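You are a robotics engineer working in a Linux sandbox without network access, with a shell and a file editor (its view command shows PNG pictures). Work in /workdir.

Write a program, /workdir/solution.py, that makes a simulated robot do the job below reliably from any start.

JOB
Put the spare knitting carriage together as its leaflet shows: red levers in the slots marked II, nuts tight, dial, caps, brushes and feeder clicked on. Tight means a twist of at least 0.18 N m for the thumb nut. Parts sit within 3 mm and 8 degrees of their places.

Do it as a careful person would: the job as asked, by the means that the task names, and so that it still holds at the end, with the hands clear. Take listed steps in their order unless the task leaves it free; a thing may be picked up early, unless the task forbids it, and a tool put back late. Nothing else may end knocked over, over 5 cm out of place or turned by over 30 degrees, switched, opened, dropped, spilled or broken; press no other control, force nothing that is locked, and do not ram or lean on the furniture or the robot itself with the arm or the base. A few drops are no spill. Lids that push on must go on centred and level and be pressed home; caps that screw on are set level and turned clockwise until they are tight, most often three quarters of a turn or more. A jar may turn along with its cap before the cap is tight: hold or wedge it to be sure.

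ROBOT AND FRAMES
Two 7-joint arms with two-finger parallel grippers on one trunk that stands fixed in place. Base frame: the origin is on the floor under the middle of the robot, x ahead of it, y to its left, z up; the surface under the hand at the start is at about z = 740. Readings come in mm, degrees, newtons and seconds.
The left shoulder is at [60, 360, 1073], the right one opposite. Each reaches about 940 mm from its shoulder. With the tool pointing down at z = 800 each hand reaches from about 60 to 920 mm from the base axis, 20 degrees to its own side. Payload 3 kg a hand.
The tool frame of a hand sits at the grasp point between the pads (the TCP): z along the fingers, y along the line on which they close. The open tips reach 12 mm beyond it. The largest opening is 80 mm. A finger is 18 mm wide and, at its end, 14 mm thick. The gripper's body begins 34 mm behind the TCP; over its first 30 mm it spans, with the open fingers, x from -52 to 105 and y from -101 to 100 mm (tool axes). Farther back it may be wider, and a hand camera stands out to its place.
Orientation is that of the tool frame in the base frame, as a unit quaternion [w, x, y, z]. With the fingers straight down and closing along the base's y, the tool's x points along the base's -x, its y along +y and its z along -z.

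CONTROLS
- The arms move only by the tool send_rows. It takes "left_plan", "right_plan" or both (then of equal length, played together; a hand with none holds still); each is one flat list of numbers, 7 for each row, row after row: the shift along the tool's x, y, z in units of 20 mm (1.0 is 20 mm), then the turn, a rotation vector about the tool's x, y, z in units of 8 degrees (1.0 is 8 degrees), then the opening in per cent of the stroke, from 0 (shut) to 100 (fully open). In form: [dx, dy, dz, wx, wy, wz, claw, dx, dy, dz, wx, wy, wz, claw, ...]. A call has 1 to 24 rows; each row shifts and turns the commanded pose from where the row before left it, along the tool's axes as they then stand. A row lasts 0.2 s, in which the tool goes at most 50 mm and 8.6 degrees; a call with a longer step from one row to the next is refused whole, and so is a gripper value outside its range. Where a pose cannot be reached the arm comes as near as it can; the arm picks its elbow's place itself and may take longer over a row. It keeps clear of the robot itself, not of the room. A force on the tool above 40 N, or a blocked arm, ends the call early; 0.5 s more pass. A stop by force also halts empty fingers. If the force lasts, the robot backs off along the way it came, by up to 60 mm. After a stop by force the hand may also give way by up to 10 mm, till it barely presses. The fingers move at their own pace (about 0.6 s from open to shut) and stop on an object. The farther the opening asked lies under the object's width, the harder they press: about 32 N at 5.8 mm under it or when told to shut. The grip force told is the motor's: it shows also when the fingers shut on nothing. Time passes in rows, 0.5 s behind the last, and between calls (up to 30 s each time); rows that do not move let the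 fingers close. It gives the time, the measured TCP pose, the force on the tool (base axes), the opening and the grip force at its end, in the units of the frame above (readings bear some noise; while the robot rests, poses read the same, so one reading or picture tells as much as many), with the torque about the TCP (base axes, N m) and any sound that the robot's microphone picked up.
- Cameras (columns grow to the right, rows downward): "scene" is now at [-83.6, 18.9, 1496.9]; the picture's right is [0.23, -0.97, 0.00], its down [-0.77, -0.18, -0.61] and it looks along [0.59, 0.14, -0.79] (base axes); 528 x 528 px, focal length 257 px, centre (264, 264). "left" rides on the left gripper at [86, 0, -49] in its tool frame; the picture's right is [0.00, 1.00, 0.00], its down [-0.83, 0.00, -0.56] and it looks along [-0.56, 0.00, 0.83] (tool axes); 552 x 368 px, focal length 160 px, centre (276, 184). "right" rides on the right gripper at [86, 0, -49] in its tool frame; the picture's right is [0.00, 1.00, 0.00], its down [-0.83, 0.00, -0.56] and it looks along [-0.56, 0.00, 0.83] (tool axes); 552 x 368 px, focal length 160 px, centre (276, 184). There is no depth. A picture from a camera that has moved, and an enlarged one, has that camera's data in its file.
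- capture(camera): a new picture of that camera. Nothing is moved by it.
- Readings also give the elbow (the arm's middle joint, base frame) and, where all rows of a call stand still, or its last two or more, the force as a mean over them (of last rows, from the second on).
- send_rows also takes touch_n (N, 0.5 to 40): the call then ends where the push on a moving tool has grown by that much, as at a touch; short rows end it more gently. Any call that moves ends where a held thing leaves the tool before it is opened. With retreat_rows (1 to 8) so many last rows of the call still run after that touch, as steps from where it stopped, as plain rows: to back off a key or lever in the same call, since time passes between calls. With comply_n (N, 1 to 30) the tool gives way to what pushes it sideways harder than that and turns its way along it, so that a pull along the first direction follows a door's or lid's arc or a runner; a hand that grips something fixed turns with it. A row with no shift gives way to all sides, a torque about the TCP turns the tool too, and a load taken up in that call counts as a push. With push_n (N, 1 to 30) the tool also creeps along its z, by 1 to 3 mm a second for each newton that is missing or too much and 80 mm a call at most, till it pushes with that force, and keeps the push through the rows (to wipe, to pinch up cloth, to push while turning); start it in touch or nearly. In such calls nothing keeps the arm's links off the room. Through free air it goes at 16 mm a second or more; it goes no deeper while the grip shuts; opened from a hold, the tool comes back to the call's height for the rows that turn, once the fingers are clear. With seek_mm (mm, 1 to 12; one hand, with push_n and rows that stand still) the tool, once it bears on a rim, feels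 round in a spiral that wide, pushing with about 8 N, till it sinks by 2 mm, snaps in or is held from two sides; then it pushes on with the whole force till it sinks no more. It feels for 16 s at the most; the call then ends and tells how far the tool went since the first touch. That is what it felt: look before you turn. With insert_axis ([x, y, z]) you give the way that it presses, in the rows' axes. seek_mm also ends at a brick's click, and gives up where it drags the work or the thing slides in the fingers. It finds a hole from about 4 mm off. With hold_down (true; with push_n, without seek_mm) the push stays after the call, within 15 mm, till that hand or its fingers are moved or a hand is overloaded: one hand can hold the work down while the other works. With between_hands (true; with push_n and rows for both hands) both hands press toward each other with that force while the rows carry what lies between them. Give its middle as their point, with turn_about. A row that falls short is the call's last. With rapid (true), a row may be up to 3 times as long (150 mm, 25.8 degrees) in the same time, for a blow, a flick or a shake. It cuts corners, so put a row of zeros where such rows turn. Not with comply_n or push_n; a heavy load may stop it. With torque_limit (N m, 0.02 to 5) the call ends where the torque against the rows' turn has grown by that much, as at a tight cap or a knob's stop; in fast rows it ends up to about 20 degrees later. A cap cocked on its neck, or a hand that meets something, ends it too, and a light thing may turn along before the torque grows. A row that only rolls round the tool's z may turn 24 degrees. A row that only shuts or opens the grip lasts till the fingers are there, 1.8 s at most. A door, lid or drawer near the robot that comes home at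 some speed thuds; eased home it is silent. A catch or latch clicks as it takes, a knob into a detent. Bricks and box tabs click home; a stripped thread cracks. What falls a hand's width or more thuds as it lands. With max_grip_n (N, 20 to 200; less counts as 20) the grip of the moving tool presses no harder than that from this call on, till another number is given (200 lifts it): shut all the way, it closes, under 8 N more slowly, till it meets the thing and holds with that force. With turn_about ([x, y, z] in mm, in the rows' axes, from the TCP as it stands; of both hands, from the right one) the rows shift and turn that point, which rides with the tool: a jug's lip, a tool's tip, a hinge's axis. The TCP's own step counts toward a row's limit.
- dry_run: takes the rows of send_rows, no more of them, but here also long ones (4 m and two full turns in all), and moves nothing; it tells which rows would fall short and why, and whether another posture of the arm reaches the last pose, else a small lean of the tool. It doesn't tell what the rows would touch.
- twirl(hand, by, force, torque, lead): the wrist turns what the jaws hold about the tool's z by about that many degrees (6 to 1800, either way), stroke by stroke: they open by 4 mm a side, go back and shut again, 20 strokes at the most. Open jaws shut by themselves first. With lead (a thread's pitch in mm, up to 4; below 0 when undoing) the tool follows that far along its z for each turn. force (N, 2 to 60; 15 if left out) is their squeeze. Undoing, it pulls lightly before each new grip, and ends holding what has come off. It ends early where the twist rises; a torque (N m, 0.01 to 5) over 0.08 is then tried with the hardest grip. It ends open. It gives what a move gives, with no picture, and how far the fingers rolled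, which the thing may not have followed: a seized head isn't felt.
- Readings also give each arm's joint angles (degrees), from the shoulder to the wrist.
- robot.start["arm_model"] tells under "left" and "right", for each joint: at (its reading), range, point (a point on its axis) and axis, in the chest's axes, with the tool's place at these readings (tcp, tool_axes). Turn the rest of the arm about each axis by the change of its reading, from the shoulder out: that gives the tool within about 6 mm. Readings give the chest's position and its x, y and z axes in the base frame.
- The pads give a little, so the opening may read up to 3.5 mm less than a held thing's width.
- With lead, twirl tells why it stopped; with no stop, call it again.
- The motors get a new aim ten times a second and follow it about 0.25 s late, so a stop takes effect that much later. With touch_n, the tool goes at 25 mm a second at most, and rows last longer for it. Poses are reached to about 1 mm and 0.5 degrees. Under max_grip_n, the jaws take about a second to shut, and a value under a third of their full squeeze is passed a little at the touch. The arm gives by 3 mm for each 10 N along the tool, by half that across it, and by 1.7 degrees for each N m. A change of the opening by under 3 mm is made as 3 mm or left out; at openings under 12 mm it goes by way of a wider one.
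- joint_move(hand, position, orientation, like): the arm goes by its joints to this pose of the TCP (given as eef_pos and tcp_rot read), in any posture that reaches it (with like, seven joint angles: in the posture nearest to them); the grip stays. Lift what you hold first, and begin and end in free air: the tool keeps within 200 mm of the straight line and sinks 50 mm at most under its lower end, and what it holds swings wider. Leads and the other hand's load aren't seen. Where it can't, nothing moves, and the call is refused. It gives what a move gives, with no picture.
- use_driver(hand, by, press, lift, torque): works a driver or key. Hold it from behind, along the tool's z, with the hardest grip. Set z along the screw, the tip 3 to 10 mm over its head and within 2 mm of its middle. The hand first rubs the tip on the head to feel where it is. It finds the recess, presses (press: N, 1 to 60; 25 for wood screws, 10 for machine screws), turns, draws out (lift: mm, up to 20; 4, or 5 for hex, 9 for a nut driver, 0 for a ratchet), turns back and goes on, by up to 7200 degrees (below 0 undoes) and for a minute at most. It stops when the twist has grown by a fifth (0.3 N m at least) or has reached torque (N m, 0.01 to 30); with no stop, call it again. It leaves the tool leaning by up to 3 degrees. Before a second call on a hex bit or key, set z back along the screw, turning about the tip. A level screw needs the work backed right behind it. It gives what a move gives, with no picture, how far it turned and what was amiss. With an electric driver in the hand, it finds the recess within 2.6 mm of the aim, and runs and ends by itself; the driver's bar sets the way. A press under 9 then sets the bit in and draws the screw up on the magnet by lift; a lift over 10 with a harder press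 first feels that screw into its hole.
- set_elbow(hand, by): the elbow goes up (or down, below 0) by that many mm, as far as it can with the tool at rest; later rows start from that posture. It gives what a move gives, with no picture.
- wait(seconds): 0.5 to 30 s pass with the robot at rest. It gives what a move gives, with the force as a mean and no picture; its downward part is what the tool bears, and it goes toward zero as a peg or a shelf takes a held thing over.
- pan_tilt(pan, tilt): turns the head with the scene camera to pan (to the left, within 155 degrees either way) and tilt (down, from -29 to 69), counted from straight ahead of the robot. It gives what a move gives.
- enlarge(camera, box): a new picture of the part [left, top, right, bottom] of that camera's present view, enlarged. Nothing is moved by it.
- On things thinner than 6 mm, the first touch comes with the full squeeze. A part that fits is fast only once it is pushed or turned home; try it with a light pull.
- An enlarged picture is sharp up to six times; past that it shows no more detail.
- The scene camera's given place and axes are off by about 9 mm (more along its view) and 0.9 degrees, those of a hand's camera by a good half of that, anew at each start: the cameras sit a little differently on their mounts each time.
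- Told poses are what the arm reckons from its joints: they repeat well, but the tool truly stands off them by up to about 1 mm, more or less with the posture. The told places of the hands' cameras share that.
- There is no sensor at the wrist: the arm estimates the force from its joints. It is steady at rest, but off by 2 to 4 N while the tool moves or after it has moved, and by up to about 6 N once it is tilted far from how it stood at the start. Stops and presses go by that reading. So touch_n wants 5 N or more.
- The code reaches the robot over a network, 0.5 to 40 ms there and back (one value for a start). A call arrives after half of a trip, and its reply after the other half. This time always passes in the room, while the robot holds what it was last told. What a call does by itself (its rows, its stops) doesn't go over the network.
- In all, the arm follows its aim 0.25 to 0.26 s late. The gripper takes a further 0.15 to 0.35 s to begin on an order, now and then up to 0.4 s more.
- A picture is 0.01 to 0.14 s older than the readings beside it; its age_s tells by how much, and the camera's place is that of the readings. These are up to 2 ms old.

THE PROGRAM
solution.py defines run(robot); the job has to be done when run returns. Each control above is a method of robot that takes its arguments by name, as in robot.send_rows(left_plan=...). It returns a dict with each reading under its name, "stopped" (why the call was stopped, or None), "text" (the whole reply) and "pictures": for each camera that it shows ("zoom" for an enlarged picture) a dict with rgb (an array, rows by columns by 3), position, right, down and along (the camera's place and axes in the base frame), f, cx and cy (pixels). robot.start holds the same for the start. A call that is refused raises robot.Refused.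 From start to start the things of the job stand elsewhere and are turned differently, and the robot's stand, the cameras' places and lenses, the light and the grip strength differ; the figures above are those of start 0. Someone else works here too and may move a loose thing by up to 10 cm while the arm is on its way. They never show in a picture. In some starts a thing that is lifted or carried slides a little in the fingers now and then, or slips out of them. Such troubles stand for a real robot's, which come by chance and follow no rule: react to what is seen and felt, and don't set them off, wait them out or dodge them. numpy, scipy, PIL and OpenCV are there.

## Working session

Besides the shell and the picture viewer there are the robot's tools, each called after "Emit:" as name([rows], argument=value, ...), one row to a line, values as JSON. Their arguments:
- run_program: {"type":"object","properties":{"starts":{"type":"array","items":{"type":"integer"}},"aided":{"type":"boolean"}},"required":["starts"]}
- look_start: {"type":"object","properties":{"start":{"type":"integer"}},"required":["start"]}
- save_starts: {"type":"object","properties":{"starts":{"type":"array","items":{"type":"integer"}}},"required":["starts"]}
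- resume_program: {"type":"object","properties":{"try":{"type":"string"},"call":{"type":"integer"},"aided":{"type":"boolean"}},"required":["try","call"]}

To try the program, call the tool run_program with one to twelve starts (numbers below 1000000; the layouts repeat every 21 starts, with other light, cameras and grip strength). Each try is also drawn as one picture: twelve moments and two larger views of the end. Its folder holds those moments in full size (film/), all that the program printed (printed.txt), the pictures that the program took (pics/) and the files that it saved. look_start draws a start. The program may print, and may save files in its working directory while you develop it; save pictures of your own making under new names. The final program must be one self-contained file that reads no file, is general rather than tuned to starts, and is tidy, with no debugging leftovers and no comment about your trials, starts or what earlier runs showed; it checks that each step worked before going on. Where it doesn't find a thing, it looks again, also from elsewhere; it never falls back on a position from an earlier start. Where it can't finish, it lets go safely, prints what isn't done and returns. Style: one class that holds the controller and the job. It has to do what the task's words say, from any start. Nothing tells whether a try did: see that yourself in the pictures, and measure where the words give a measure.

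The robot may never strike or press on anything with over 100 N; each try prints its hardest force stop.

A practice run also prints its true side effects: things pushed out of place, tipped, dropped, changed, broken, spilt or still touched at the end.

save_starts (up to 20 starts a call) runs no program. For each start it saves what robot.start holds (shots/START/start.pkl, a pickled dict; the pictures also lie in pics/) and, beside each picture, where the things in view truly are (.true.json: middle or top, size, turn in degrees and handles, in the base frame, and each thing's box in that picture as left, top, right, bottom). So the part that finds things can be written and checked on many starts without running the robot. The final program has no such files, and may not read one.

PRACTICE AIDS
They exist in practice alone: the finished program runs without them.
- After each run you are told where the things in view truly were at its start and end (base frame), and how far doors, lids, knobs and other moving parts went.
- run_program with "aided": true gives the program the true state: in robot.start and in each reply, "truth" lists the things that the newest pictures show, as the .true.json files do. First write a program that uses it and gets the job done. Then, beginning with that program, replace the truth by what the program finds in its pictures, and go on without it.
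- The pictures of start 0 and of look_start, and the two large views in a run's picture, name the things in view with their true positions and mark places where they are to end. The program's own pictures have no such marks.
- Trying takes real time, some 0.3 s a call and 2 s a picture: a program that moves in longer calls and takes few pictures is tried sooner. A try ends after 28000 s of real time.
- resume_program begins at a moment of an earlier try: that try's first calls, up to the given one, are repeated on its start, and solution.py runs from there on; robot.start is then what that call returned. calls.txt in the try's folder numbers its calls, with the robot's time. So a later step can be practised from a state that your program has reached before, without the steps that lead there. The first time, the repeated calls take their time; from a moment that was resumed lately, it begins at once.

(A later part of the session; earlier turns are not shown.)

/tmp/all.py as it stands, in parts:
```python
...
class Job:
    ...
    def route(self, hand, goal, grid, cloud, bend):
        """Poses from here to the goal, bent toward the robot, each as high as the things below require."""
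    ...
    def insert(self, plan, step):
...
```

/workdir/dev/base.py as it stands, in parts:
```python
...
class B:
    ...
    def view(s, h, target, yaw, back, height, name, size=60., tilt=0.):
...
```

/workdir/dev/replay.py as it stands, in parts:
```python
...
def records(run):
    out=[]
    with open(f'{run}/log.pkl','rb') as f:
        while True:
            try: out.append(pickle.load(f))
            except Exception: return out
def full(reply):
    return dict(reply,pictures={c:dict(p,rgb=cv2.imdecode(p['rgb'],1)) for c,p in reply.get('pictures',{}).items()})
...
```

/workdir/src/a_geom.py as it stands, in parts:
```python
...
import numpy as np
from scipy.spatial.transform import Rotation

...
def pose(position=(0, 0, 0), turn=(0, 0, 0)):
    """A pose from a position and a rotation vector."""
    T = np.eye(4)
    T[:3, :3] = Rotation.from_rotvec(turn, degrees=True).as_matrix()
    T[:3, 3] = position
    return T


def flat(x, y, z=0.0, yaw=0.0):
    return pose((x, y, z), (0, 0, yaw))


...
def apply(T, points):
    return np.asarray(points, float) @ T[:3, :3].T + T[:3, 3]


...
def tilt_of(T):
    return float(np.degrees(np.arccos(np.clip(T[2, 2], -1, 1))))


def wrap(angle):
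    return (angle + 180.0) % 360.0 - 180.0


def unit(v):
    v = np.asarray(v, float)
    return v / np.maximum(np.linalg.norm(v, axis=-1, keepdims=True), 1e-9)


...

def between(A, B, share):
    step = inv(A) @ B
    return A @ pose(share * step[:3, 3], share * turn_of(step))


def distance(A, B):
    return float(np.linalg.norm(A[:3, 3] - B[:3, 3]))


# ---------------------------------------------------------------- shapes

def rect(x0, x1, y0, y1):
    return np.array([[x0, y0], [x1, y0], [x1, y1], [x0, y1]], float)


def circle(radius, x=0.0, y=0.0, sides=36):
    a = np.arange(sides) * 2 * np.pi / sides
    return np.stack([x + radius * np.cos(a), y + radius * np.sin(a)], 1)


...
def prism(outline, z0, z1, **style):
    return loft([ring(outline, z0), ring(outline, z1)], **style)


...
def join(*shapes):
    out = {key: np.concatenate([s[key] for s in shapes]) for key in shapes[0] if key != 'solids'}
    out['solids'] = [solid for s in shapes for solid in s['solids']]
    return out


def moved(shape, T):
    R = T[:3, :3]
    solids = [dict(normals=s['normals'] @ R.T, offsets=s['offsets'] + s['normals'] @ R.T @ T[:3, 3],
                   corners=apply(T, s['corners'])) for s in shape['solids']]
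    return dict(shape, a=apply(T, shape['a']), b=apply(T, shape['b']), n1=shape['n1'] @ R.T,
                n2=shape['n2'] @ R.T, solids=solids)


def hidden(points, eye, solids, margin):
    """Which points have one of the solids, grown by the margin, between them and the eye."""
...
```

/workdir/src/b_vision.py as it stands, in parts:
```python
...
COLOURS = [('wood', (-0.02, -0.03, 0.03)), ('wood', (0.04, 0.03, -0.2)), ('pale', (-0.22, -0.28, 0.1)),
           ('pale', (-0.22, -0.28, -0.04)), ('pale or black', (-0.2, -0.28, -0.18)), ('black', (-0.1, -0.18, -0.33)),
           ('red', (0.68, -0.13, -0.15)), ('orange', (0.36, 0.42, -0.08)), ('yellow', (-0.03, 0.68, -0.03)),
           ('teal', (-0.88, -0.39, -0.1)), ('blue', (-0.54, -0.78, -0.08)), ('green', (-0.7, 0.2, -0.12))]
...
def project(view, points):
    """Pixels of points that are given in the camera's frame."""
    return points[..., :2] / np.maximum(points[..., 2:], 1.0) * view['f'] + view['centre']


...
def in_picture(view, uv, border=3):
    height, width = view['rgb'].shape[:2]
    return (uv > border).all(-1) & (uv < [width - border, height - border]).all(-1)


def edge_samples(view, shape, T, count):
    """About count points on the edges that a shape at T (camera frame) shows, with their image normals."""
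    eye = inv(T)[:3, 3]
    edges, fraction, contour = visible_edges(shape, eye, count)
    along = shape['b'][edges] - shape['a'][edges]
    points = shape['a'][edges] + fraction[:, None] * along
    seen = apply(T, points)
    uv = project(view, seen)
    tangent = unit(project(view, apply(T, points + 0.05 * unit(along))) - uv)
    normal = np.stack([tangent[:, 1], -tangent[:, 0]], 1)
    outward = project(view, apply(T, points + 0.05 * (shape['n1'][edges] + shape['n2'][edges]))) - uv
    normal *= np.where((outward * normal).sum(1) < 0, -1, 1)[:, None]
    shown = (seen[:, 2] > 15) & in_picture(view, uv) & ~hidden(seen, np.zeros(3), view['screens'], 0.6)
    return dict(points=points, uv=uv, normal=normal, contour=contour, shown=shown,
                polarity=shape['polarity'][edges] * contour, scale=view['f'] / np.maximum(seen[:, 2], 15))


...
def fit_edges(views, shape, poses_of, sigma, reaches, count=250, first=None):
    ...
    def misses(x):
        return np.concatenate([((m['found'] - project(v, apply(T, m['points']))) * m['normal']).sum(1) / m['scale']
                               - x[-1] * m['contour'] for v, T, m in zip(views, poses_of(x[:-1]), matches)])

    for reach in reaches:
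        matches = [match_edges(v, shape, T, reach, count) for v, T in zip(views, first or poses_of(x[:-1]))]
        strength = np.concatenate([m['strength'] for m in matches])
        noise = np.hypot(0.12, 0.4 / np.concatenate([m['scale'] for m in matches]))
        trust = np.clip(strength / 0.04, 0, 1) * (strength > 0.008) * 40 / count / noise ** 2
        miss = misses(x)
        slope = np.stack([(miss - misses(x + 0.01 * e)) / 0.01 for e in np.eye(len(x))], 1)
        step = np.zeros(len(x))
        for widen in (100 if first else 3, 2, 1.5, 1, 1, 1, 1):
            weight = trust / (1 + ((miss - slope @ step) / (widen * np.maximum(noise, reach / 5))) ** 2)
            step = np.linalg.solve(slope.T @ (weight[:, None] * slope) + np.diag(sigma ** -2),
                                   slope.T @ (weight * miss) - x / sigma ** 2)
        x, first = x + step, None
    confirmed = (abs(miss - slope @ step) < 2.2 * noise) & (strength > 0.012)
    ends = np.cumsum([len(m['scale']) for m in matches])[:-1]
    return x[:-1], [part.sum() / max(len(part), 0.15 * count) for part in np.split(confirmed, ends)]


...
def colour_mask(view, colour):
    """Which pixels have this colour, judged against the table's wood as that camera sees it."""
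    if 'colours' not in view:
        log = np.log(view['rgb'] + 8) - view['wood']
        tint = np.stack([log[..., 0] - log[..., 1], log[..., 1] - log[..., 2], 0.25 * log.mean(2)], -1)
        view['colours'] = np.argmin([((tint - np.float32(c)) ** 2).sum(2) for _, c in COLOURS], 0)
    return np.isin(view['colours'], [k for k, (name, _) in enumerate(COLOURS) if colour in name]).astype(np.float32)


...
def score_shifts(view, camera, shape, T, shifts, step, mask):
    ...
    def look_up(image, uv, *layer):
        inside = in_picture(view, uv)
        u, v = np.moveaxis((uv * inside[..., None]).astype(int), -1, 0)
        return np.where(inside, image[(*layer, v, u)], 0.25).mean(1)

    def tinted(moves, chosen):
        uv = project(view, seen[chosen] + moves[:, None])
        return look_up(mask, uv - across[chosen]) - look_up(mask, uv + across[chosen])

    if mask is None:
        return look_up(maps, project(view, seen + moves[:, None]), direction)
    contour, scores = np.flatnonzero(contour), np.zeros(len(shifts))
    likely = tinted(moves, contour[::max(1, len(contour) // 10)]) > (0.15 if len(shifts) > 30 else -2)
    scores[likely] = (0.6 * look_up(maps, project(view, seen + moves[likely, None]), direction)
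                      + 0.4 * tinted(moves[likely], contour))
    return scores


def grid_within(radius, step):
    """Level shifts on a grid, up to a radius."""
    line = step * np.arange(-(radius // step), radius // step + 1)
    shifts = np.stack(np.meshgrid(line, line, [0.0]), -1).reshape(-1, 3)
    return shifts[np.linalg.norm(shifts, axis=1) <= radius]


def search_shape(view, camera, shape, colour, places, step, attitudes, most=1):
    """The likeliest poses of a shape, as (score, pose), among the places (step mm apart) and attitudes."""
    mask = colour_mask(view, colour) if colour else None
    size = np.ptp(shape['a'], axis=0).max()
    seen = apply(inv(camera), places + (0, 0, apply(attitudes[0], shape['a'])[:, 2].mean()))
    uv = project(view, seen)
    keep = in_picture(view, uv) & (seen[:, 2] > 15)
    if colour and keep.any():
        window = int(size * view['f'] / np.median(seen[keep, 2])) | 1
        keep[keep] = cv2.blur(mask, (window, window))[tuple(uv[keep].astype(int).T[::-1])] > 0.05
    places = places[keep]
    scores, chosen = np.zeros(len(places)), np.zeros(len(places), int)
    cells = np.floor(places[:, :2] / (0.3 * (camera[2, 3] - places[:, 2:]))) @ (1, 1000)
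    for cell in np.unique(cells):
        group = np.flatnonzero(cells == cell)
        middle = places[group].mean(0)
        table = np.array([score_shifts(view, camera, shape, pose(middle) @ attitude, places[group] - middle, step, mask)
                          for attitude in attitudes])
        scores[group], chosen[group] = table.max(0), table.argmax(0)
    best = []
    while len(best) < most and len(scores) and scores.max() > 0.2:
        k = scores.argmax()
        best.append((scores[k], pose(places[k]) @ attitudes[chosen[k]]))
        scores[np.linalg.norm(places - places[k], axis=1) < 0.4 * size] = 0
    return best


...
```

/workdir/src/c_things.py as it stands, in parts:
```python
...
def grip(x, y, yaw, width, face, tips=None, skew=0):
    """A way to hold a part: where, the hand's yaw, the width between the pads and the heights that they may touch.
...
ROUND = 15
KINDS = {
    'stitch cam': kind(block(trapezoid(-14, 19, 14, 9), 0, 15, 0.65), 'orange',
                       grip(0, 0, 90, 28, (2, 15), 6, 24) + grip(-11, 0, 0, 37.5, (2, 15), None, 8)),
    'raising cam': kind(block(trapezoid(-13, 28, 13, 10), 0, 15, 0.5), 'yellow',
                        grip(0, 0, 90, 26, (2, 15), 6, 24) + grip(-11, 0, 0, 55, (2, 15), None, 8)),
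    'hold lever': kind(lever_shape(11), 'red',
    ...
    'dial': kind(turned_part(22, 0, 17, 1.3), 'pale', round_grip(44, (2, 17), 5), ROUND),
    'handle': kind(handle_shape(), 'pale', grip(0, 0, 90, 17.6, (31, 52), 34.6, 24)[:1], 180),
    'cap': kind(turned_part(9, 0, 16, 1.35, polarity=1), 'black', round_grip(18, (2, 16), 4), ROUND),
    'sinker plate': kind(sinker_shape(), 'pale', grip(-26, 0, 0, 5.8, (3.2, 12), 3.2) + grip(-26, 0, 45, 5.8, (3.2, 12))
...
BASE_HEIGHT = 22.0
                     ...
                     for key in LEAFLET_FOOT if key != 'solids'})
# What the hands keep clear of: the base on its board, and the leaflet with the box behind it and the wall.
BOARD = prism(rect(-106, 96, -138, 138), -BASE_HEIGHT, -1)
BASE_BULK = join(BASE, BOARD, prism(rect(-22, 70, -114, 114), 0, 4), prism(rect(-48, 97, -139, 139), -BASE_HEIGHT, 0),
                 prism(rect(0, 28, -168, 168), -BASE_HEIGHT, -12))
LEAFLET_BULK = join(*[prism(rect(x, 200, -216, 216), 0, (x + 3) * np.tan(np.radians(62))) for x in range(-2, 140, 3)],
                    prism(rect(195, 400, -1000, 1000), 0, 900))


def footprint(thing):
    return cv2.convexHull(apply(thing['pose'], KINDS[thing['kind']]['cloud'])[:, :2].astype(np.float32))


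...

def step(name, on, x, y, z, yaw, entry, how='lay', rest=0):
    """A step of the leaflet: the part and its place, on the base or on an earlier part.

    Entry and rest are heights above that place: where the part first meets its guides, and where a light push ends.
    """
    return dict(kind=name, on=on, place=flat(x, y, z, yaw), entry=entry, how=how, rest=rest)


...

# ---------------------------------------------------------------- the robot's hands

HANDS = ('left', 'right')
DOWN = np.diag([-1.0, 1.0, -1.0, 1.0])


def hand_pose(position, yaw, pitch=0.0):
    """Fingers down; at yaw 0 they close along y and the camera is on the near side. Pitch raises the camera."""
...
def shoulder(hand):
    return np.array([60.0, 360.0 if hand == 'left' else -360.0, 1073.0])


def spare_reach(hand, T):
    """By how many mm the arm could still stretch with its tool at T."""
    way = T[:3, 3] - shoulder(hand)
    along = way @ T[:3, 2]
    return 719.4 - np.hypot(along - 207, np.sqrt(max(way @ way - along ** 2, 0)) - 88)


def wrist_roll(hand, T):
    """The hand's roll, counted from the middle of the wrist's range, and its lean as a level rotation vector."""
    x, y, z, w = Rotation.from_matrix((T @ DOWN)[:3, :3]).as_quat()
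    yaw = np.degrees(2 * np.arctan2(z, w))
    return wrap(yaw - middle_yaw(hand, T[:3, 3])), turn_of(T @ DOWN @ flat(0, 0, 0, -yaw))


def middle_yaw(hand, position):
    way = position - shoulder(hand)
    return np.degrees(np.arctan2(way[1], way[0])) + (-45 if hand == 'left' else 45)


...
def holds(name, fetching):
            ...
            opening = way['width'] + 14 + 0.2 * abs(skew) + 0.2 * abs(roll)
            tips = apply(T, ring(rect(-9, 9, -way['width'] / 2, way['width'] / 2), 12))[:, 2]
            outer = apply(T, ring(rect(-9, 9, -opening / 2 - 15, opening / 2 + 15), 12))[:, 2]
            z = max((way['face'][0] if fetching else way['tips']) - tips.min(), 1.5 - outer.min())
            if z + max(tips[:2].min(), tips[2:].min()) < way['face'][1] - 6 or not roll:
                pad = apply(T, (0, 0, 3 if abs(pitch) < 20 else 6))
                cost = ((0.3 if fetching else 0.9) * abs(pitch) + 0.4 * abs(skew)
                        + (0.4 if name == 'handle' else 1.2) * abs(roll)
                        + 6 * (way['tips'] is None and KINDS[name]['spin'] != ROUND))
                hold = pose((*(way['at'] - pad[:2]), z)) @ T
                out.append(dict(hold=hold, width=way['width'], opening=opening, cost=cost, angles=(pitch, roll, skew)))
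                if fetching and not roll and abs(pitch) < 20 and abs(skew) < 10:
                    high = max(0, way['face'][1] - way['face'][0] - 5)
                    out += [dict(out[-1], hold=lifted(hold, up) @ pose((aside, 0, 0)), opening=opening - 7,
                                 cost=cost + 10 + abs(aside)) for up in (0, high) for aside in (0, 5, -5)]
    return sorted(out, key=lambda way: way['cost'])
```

View /tmp/m.png

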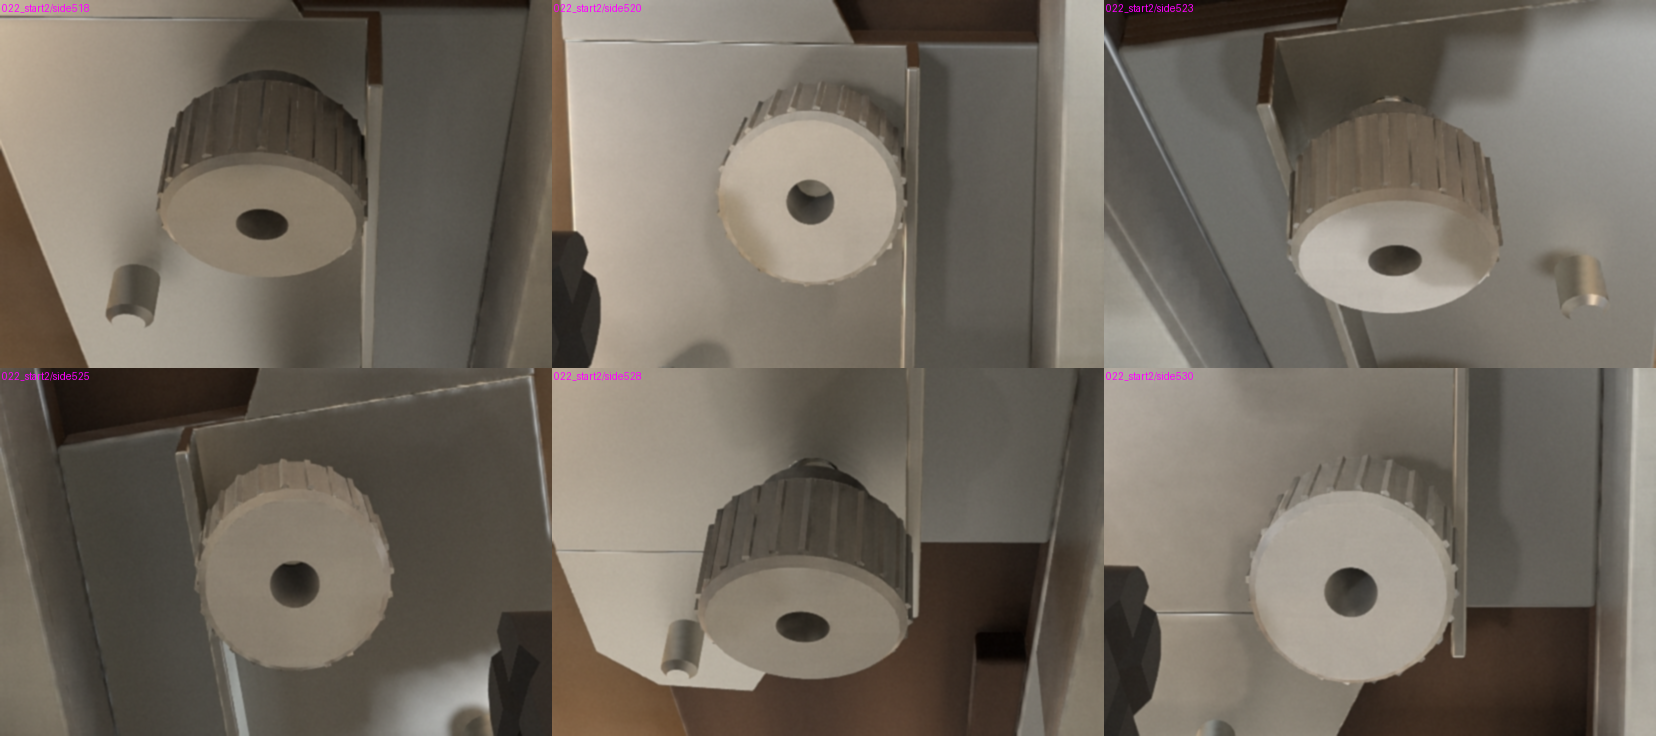

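```bash
cd /workdir && cp -r src /workdir/dev/src_v1
python3 - <<'E'
import re
def sub(fn, old, new, count=1):
    s=open(fn).read(); assert s.count(old)>=1, (fn, old); open(fn,'w').write(s.replace(old,new) if count==0 else s.replace(old,new,count))
a='src/a_geom.py'; b='src/b_vision.py'; c='src/c_things.py'
sub(a,"from scipy.spatial.transform","from scipy.spatial import ConvexHull\nfrom scipy.spatial.transform")
sub(a,'''def between(A, B, share):''','''def turned_about(point, turn):
    return pose(point, turn) @ pose(-np.asarray(point, float))


def between(A, B, share):''')
sub(a,'''    return float(np.linalg.norm(A[:3, 3] - B[:3, 3]))
''','''    return float(np.linalg.norm(A[:3, 3] - B[:3, 3]))


def angle_between(A, B):
    return float(np.degrees(np.arccos(np.clip(((A[:3, :3] * B[:3, :3]).sum() - 1) / 2, -1, 1))))
''')
# vision
sub(b,'''    shown = (seen[:, 2] > 15) & in_picture(view, uv) & ~hidden(seen, np.zeros(3), view['screens'], 0.6)
    return dict(points=points, uv=uv, normal=normal, contour=contour, shown=shown,
                polarity=shape['polarity'][edges] * contour, scale=view['f'] / np.maximum(seen[:, 2], 15))
''','''    samples = dict(points=points, uv=uv, normal=normal, contour=contour, polarity=shape['polarity'][edges] * contour,
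                   shown=(seen[:, 2] > 15) & in_picture(view, uv), scale=view['f'] / np.maximum(seen[:, 2], 15))
    free = ~hidden(seen, np.zeros(3), view['screens'], 0.6)
    return {key: value[free] for key, value in samples.items()}
''')
sub(b,'''        trust = np.clip(strength / 0.04, 0, 1) * (strength > 0.008) * 40 / count / noise ** 2
''','''        crowd = np.concatenate([np.full(len(m['scale']), max(len(m['scale']), 100)) for m in matches])
        trust = np.clip(strength / 0.04, 0, 1) * (strength > 0.008) * 30 / crowd / noise ** 2
''')
sub(b,"max(len(part), 0.15 * count)","max(len(part), 30)")
sub(b,'''    def tinted(moves, chosen):
        uv = project(view, seen[chosen] + moves[:, None])
        return look_up(mask, uv - across[chosen]) - look_up(mask, uv + across[chosen])

    if mask is None:
        return look_up(maps, project(view, seen + moves[:, None]), direction)
    contour, scores = np.flatnonzero(contour), np.zeros(len(shifts))
    likely = tinted(moves, contour[::max(1, len(contour) // 10)]) > (0.15 if len(shifts) > 30 else -2)
    scores[likely] = (0.6 * look_up(maps, project(view, seen + moves[likely, None]), direction)
                      + 0.4 * tinted(moves[likely], contour))
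    return scores
''','''    def tint(moves, chosen, side):
        return look_up(mask, project(view, seen[chosen] + moves[:, None]) + side * across[chosen])

    contour, scores = np.flatnonzero(contour), np.zeros(len(shifts))
    if len(contour) < 8:
        return scores
    if mask is None:
        return look_up(maps, project(view, seen + moves[:, None]), direction)
    likely = tint(moves, contour[::max(1, len(contour) // 10)], -1) > (0.26 if len(shifts) > 30 else -1)
    scores[likely] = (0.6 * look_up(maps, project(view, seen + moves[likely, None]), direction)
                      + 0.4 * (tint(moves[likely], contour, -1) - tint(moves[likely], contour, 1)))
    return scores
''')
sub(b,'''def search_shape(''','''def lattice(xs, ys, zs):
    return np.array(list(itertools.product(xs, ys, zs)), float)


def search_shape(''')
sub(b,'''    line = step * np.arange(-(radius // step), radius // step + 1)
    shifts = np.stack(np.meshgrid(line, line, [0.0]), -1).reshape(-1, 3)
    return shifts[np.linalg.norm(shifts, axis=1) <= radius]


def lattice(xs, ys, zs):
    return np.array(list(itertools.product(xs, ys, zs)), float)
''','''    line = step * np.arange(-(radius // step), radius // step + 1)
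    shifts = lattice(line, line, [0])
    return shifts[np.linalg.norm(shifts, axis=1) <= radius]
''')
sub(b,'''def grid_within(''','''def lattice(xs, ys, zs):
    return np.stack(np.meshgrid(xs, ys, zs), -1).reshape(-1, 3).astype(float)


def grid_within(''')
sub(b,'''    return np.isin(view['colours'], [k for k, (name, _) in enumerate(COLOURS) if colour in name]).astype(np.float32)
''','''    if colour not in view:
        view[colour] = np.float32([colour in name for name, _ in COLOURS])[view['colours']]
    return view[colour]
''')
# things
sub(c,"""grip(0, 0, 90, 17.6, (31, 52), 34.6, 24)[:1], 180),""","""grip(0, 0, 90, 17.6, (31, 52), 34.6, 24)[:1]
                   + grip(0, 42, 0, 10.4, (10, 30)), 180),""")
sub(c,'''# What the hands keep clear of: the base on its board, and the leaflet with the box behind it and the wall.
''','''# What the hands keep clear of: the base on its board, the wall behind it, and the leaflet with its box.
''')
sub(c,'''                 prism(rect(0, 28, -168, 168), -BASE_HEIGHT, -12))
LEAFLET_BULK = join(*[prism(rect(x, 200, -216, 216), 0, (x + 3) * np.tan(np.radians(62))) for x in range(-2, 140, 3)],
                    prism(rect(195, 400, -1000, 1000), 0, 900))
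''','''                 prism(rect(0, 28, -168, 168), -BASE_HEIGHT, -12), prism(rect(353, 600, -1100, 1100), 0, 900))
LEAFLET_BULK = join(*[prism(rect(x, 230, -216, 216), 0, (x + 3) * np.tan(np.radians(62))) for x in range(-2, 140, 3)])
# Left of the base stand the sinker plate's wooden rest and, beyond this many mm, another kit.
REST_ZONE = prism(rect(-240, -90, 70, 420), -BASE_HEIGHT, -11)
OTHER_KIT = 520


@functools.cache
def resting(name):
    """The poses in which a part can lie on a level surface with its middle over the origin, upright first."""
    part = KINDS[name]
    faces = ConvexHull(part['cloud'] - part['middle']).equations
    feet = -faces[:, 3:] * faces[:, :3]
    stable = faces[((feet @ faces[:, :3].T + faces[:, 3]).max(1) < 0.3) & (-faces[:, 3] < 2 * part['middle'][2])]
    downs, poses = [], []
    for *down, depth in [(0, 0, -1, -part['middle'][2]), *sorted(stable.tolist(), key=lambda face: -face[3])]:
        if all(np.dot(down, other) < 0.9 for other in downs):
            downs += [apply(flat(0, 0, 0, yaw), down) for yaw in range(0, 360, part['spin'])]
            turn = unit(np.cross(down, (0, 0, -1)) + (1e-6, 0, 0)) * np.degrees(np.arccos(np.clip(-down[2], -1, 1)))
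            poses.append(pose((0, 0, -depth), turn) @ pose(-part['middle']))
    return poses


@functools.cache
def attitudes(name, fallen=False, leaning=False):
    """Poses to try for a part over the origin: upright at any yaw, also fallen over, also leaning on something."""
    part, poses = KINDS[name], []
    gap, lean = (15, 28) if part['size'] < 100 else (6, 12)
    leans = [(0, 0)] + list(circle(lean, sides=6)) * leaning
    for T, (x, y) in itertools.product(resting(name)[:None if fallen else 1], leans):
        T = turned_about(apply(T, part['middle']), (x, y, 0)) @ T
        span = part['spin'] if abs(T[2, 2]) > 0.999 else 360
        if part['spin'] != ROUND or all(abs(tilt_of(T) - tilt_of(other)) > 10 for other in poses):
            poses += [flat(0, 0, 0, yaw) @ T for yaw in range(0, span, gap)]
    return poses


def middle_of(thing):
    return apply(thing['pose'], KINDS[thing['kind']]['middle'])


def cloud_of(thing):
    return apply(thing['pose'], KINDS[thing['kind']]['cloud'])


def solids_of(things):
    return [solid for thing in things for solid in moved(KINDS[thing['kind']]['shape'], thing['pose'])['solids']]
''')
sub(c,"cv2.convexHull(apply(thing['pose'], KINDS[thing['kind']]['cloud'])[:, :2].astype(np.float32))","cv2.convexHull(cloud_of(thing)[:, :2].astype(np.float32))")
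s=open(c).read()
i=s.index("def step(name"); j=s.index("# ---------------------------------------------------------------- the robot's hands")
s=s[:i]+'''def leaflet_steps(slot):
    """The leaflet's steps, given the x of the slots marked II.

    Each has a part and its place on the base or on an earlier part, and the height above that place at which the
    part first meets its guides. A nut's place is the top of its thread.
    """
    def step(name, on, x, y, z, yaw, entry, how='lay'):
        return dict(kind=name, on=on, place=flat(x, y, z, yaw), entry=entry, how=how)

    return [step('stitch cam', 'base', -6, 36, 0, 0, 4), step('stitch cam', 'base', -6, -36, 0, 0, 4),
            step('raising cam', 'base', 54, 0, 0, 180, 4),
            step('hold lever', 'base', slot, 88, 0, 0, 4), step('hold lever', 'base', slot, -88, 0, 180, 4),
            step('slip lever', 'base', 60, 88, 0, 0, 4), step('slip lever', 'base', 60, -88, 0, 180, 4),
            step('cover', 'base', 0, 0, 0, 0, 21),
            step('tripper', 'cover', 69, 0, 24, 0, 4), step('ring', 'base', 0, 0, 24, 0, 18),
            step('dial', 'base', 0, 0, 32, 0, 10, 'click'),
            step('handle', 'base', 36, 0, 24, 0, 18),
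            step('cap', 'base', 36, 68, 32, 0, 10, 'click'), step('cap', 'base', 36, -68, 32, 0, 10, 'click'),
            step('sinker plate', 'base', -71, 0, 0, 0, 15),
            step('nut', 'base', -71, -43, 8, 0, 7, 'screw'), step('nut', 'base', -71, 43, 8, 0, 7, 'screw'),
            step('feeder', 'sinker plate', -26, 0, 2, 0, 11, 'click'),
            step('brush', 'sinker plate', -24, 81, 2, 0, 11, 'click'),
            step('brush', 'sinker plate', -24, -81, 2, 0, 11, 'click')]


SLOTS = (-9, 6)     # x of the two slots for a hold lever
THREAD = 6.0        # how far a nut runs down its stud, a mm to the turn
NUT_TIPS = 15.5     # how high over the base the fingertips stay on a nut, to clear the sinker plate's flange
TIGHT = 0.24        # N m; 0.18 are asked for, and the reading is noisy


'''+s[j:]
i=s.index("def spare_reach"); j=s.index("def wrist_roll")
s=s[:i]+'''def arm_posture(hand, T):
    """With the arm in one plane and its tool at T: the mm it could still stretch, and its wrist's bend and roll."""
    x, y, z = T[:3, :3].T @ (T[:3, 3] - shoulder(hand))
    out, down = np.hypot(x, y) - 88, z - 207
    span = np.hypot(out, down)
    forearm = np.arctan2(down, out) + np.arccos(min((span ** 2 + 392.8 ** 2 - 326.6 ** 2) / (2 * 392.8 * span), 1))
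    return 719.4 - span, 77.9 - np.degrees(forearm), wrap(np.degrees(np.arctan2(-y, -x)) - WRIST_MIDDLE[hand])


def spare_reach(hand, T):
    return arm_posture(hand, T)[0]


def wrist_cloud(hand, T):
    """Points (tool frame) on the arm's wrist, which stands off the tool's axis toward the shoulder."""
    x, y = unit((T[:3, :3].T @ (T[:3, 3] - shoulder(hand)))[:2])
    return WRIST @ np.array([[x, y, 0], [-y, x, 0], [0, 0, 1]])


'''+s[j:]
s=s.replace("+ (-45 if hand == 'left' else 45)\n","+ WRIST_MIDDLE[hand]\n")
s=s.replace("DOWN = np.diag([-1.0, 1.0, -1.0, 1.0])\n","""DOWN = np.diag([-1.0, 1.0, -1.0, 1.0])
WRIST_MIDDLE = {'left': -45, 'right': 45}
WRIST = np.array([(x, y, z) for x, z in circle(56, -88, -207, 12) for y in range(-100, 101, 20)])
""")
s=s.replace("""                        + 6 * (way['tips'] is None and KINDS[name]['spin'] != ROUND))""","""                        + 6 * (way['tips'] is None and KINDS[name]['spin'] != ROUND) * (1 + 2 * (name == 'handle')))""")
open(c,'w').write(s)
E
cat > /tmp/a.py <<'E'
import sys; sys.path.insert(0,'/workdir/dev')
from lib import *
from replay import records
for run in ('021_start16','021_start2'):
  for k,(n,a,r) in enumerate(records('/workdir/runs/'+run)):
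    if n=='send_rows' and (k in (109,110,113,116) if run[-2:]=='16' else k in (116,118,143,145,325,327)):
        h='left' if 'left_plan' in a else 'right'; w,x,y,z=r[h+'_tcp_rot']; T=pose(r[h+'_eef_pos'],Rotation.from_quat([x,y,z,w]).as_rotvec(degrees=True))
        print(k,h,np.array(arm_posture(h,T)),round(wrist_roll(h,T)[0]),r[h+'_joint angles'])
for n in KINDS: print(n,[(round(tilt_of(T)),round(apply(T,KINDS[n]['middle'])[2])) for T in resting(n)],len(attitudes(n)),len(attitudes(n,True)),len(attitudes(n,True,True)))
E
python3 /tmp/a.py; grep -h closed runs/021_start1[06]/notes.txt | awk '{print $NF}' | tr '\n' ' '
```

```text
109 right [146.91   8.23  93.12] 86 [-4.6, 39.8, 21.6, 101.6, 1.3, 8.3, -139.2]
110 right [ 18.93   1.99 148.33] 136 [9.3, 79.7, 24.3, 51.5, -25.8, 3.5, -175.3]
113 right [  4.65   4.9  153.37] 137 [10.6, 91.6, 30.8, 37.7, -25.5, 6.6, -184.1]
116 right [184.88 -32.58 144.73] 134 [12.2, 53.7, 15.0, 111.2, -0.3, -32.7, -189.0]
116 left [ 35.13  25.29 -95.43] -106 [12.6, 72.2, 23.1, 58.7, -59.2, 36.2, -116.0]
118 left [117.76  15.23 -80.27] -94 [21.9, 55.3, 20.3, 87.8, -70.9, 33.9, -86.2]
143 right [ 15.99  25.47 -37.54] -40 [4.4, 76.7, 13.4, 50.5, -15.7, 26.2, -0.7]
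145 right [215.99  -9.37 -55.05] -52 [29.9, 43.7, -9.8, 117.5, -20.0, -9.3, 28.7]
325 left [ 18.04  20.5  -17.07] -9 [-13.2, 75.4, 14.8, 52.5, -3.4, 20.5, -60.4]
327 left [245.43 -17.61 -18.33] -9 [-22.7, 41.9, 17.1, 124.8, -5.7, -17.7, -57.4]
stitch cam [(0, 8), (180, 8), (90, 13), (90, 13), (88, 14), (90, 14)] 24 144 1008
raising cam [(0, 8), (180, 8), (88, 13), (90, 13)] 24 96 672
hold lever [(0, 16), (90, 6), (90, 6), (140, 6), (131, 7), (129, 7), (92, 22), (129, 26)] 24 192 1344
slip lever [(0, 16), (140, 6), (90, 7), (90, 7), (92, 22), (129, 26)] 24 144 1008
cover [(0, 19), (168, 17)] 60 120 840
tripper [(0, 9), (90, 8), (29, 8), (90, 8), (180, 8), (88, 9), (88, 17), (90, 17)] 24 192 1344
ring [(0, 4), (180, 4)] 1 2 50
dial [(0, 8), (180, 8)] 1 2 50
handle [(0, 26), (95, 10), (173, 26)] 30 150 1230
cap [(0, 8), (180, 8), (90, 9), (137, 11)] 1 50 218
sinker plate [(0, 7), (178, 6)] 60 120 840
nut [(0, 10), (180, 10), (53, 12), (90, 13)] 1 50 194
feeder [(0, 14), (90, 10), (180, 14)] 1 26 122
brush [(0, 10), (180, 9), (121, 11)] 1 26 122
41.10 40.90 41.00 40.70 41.20 41.00 40.80 27.20 27.30 27.10 27.30 26.60 
```

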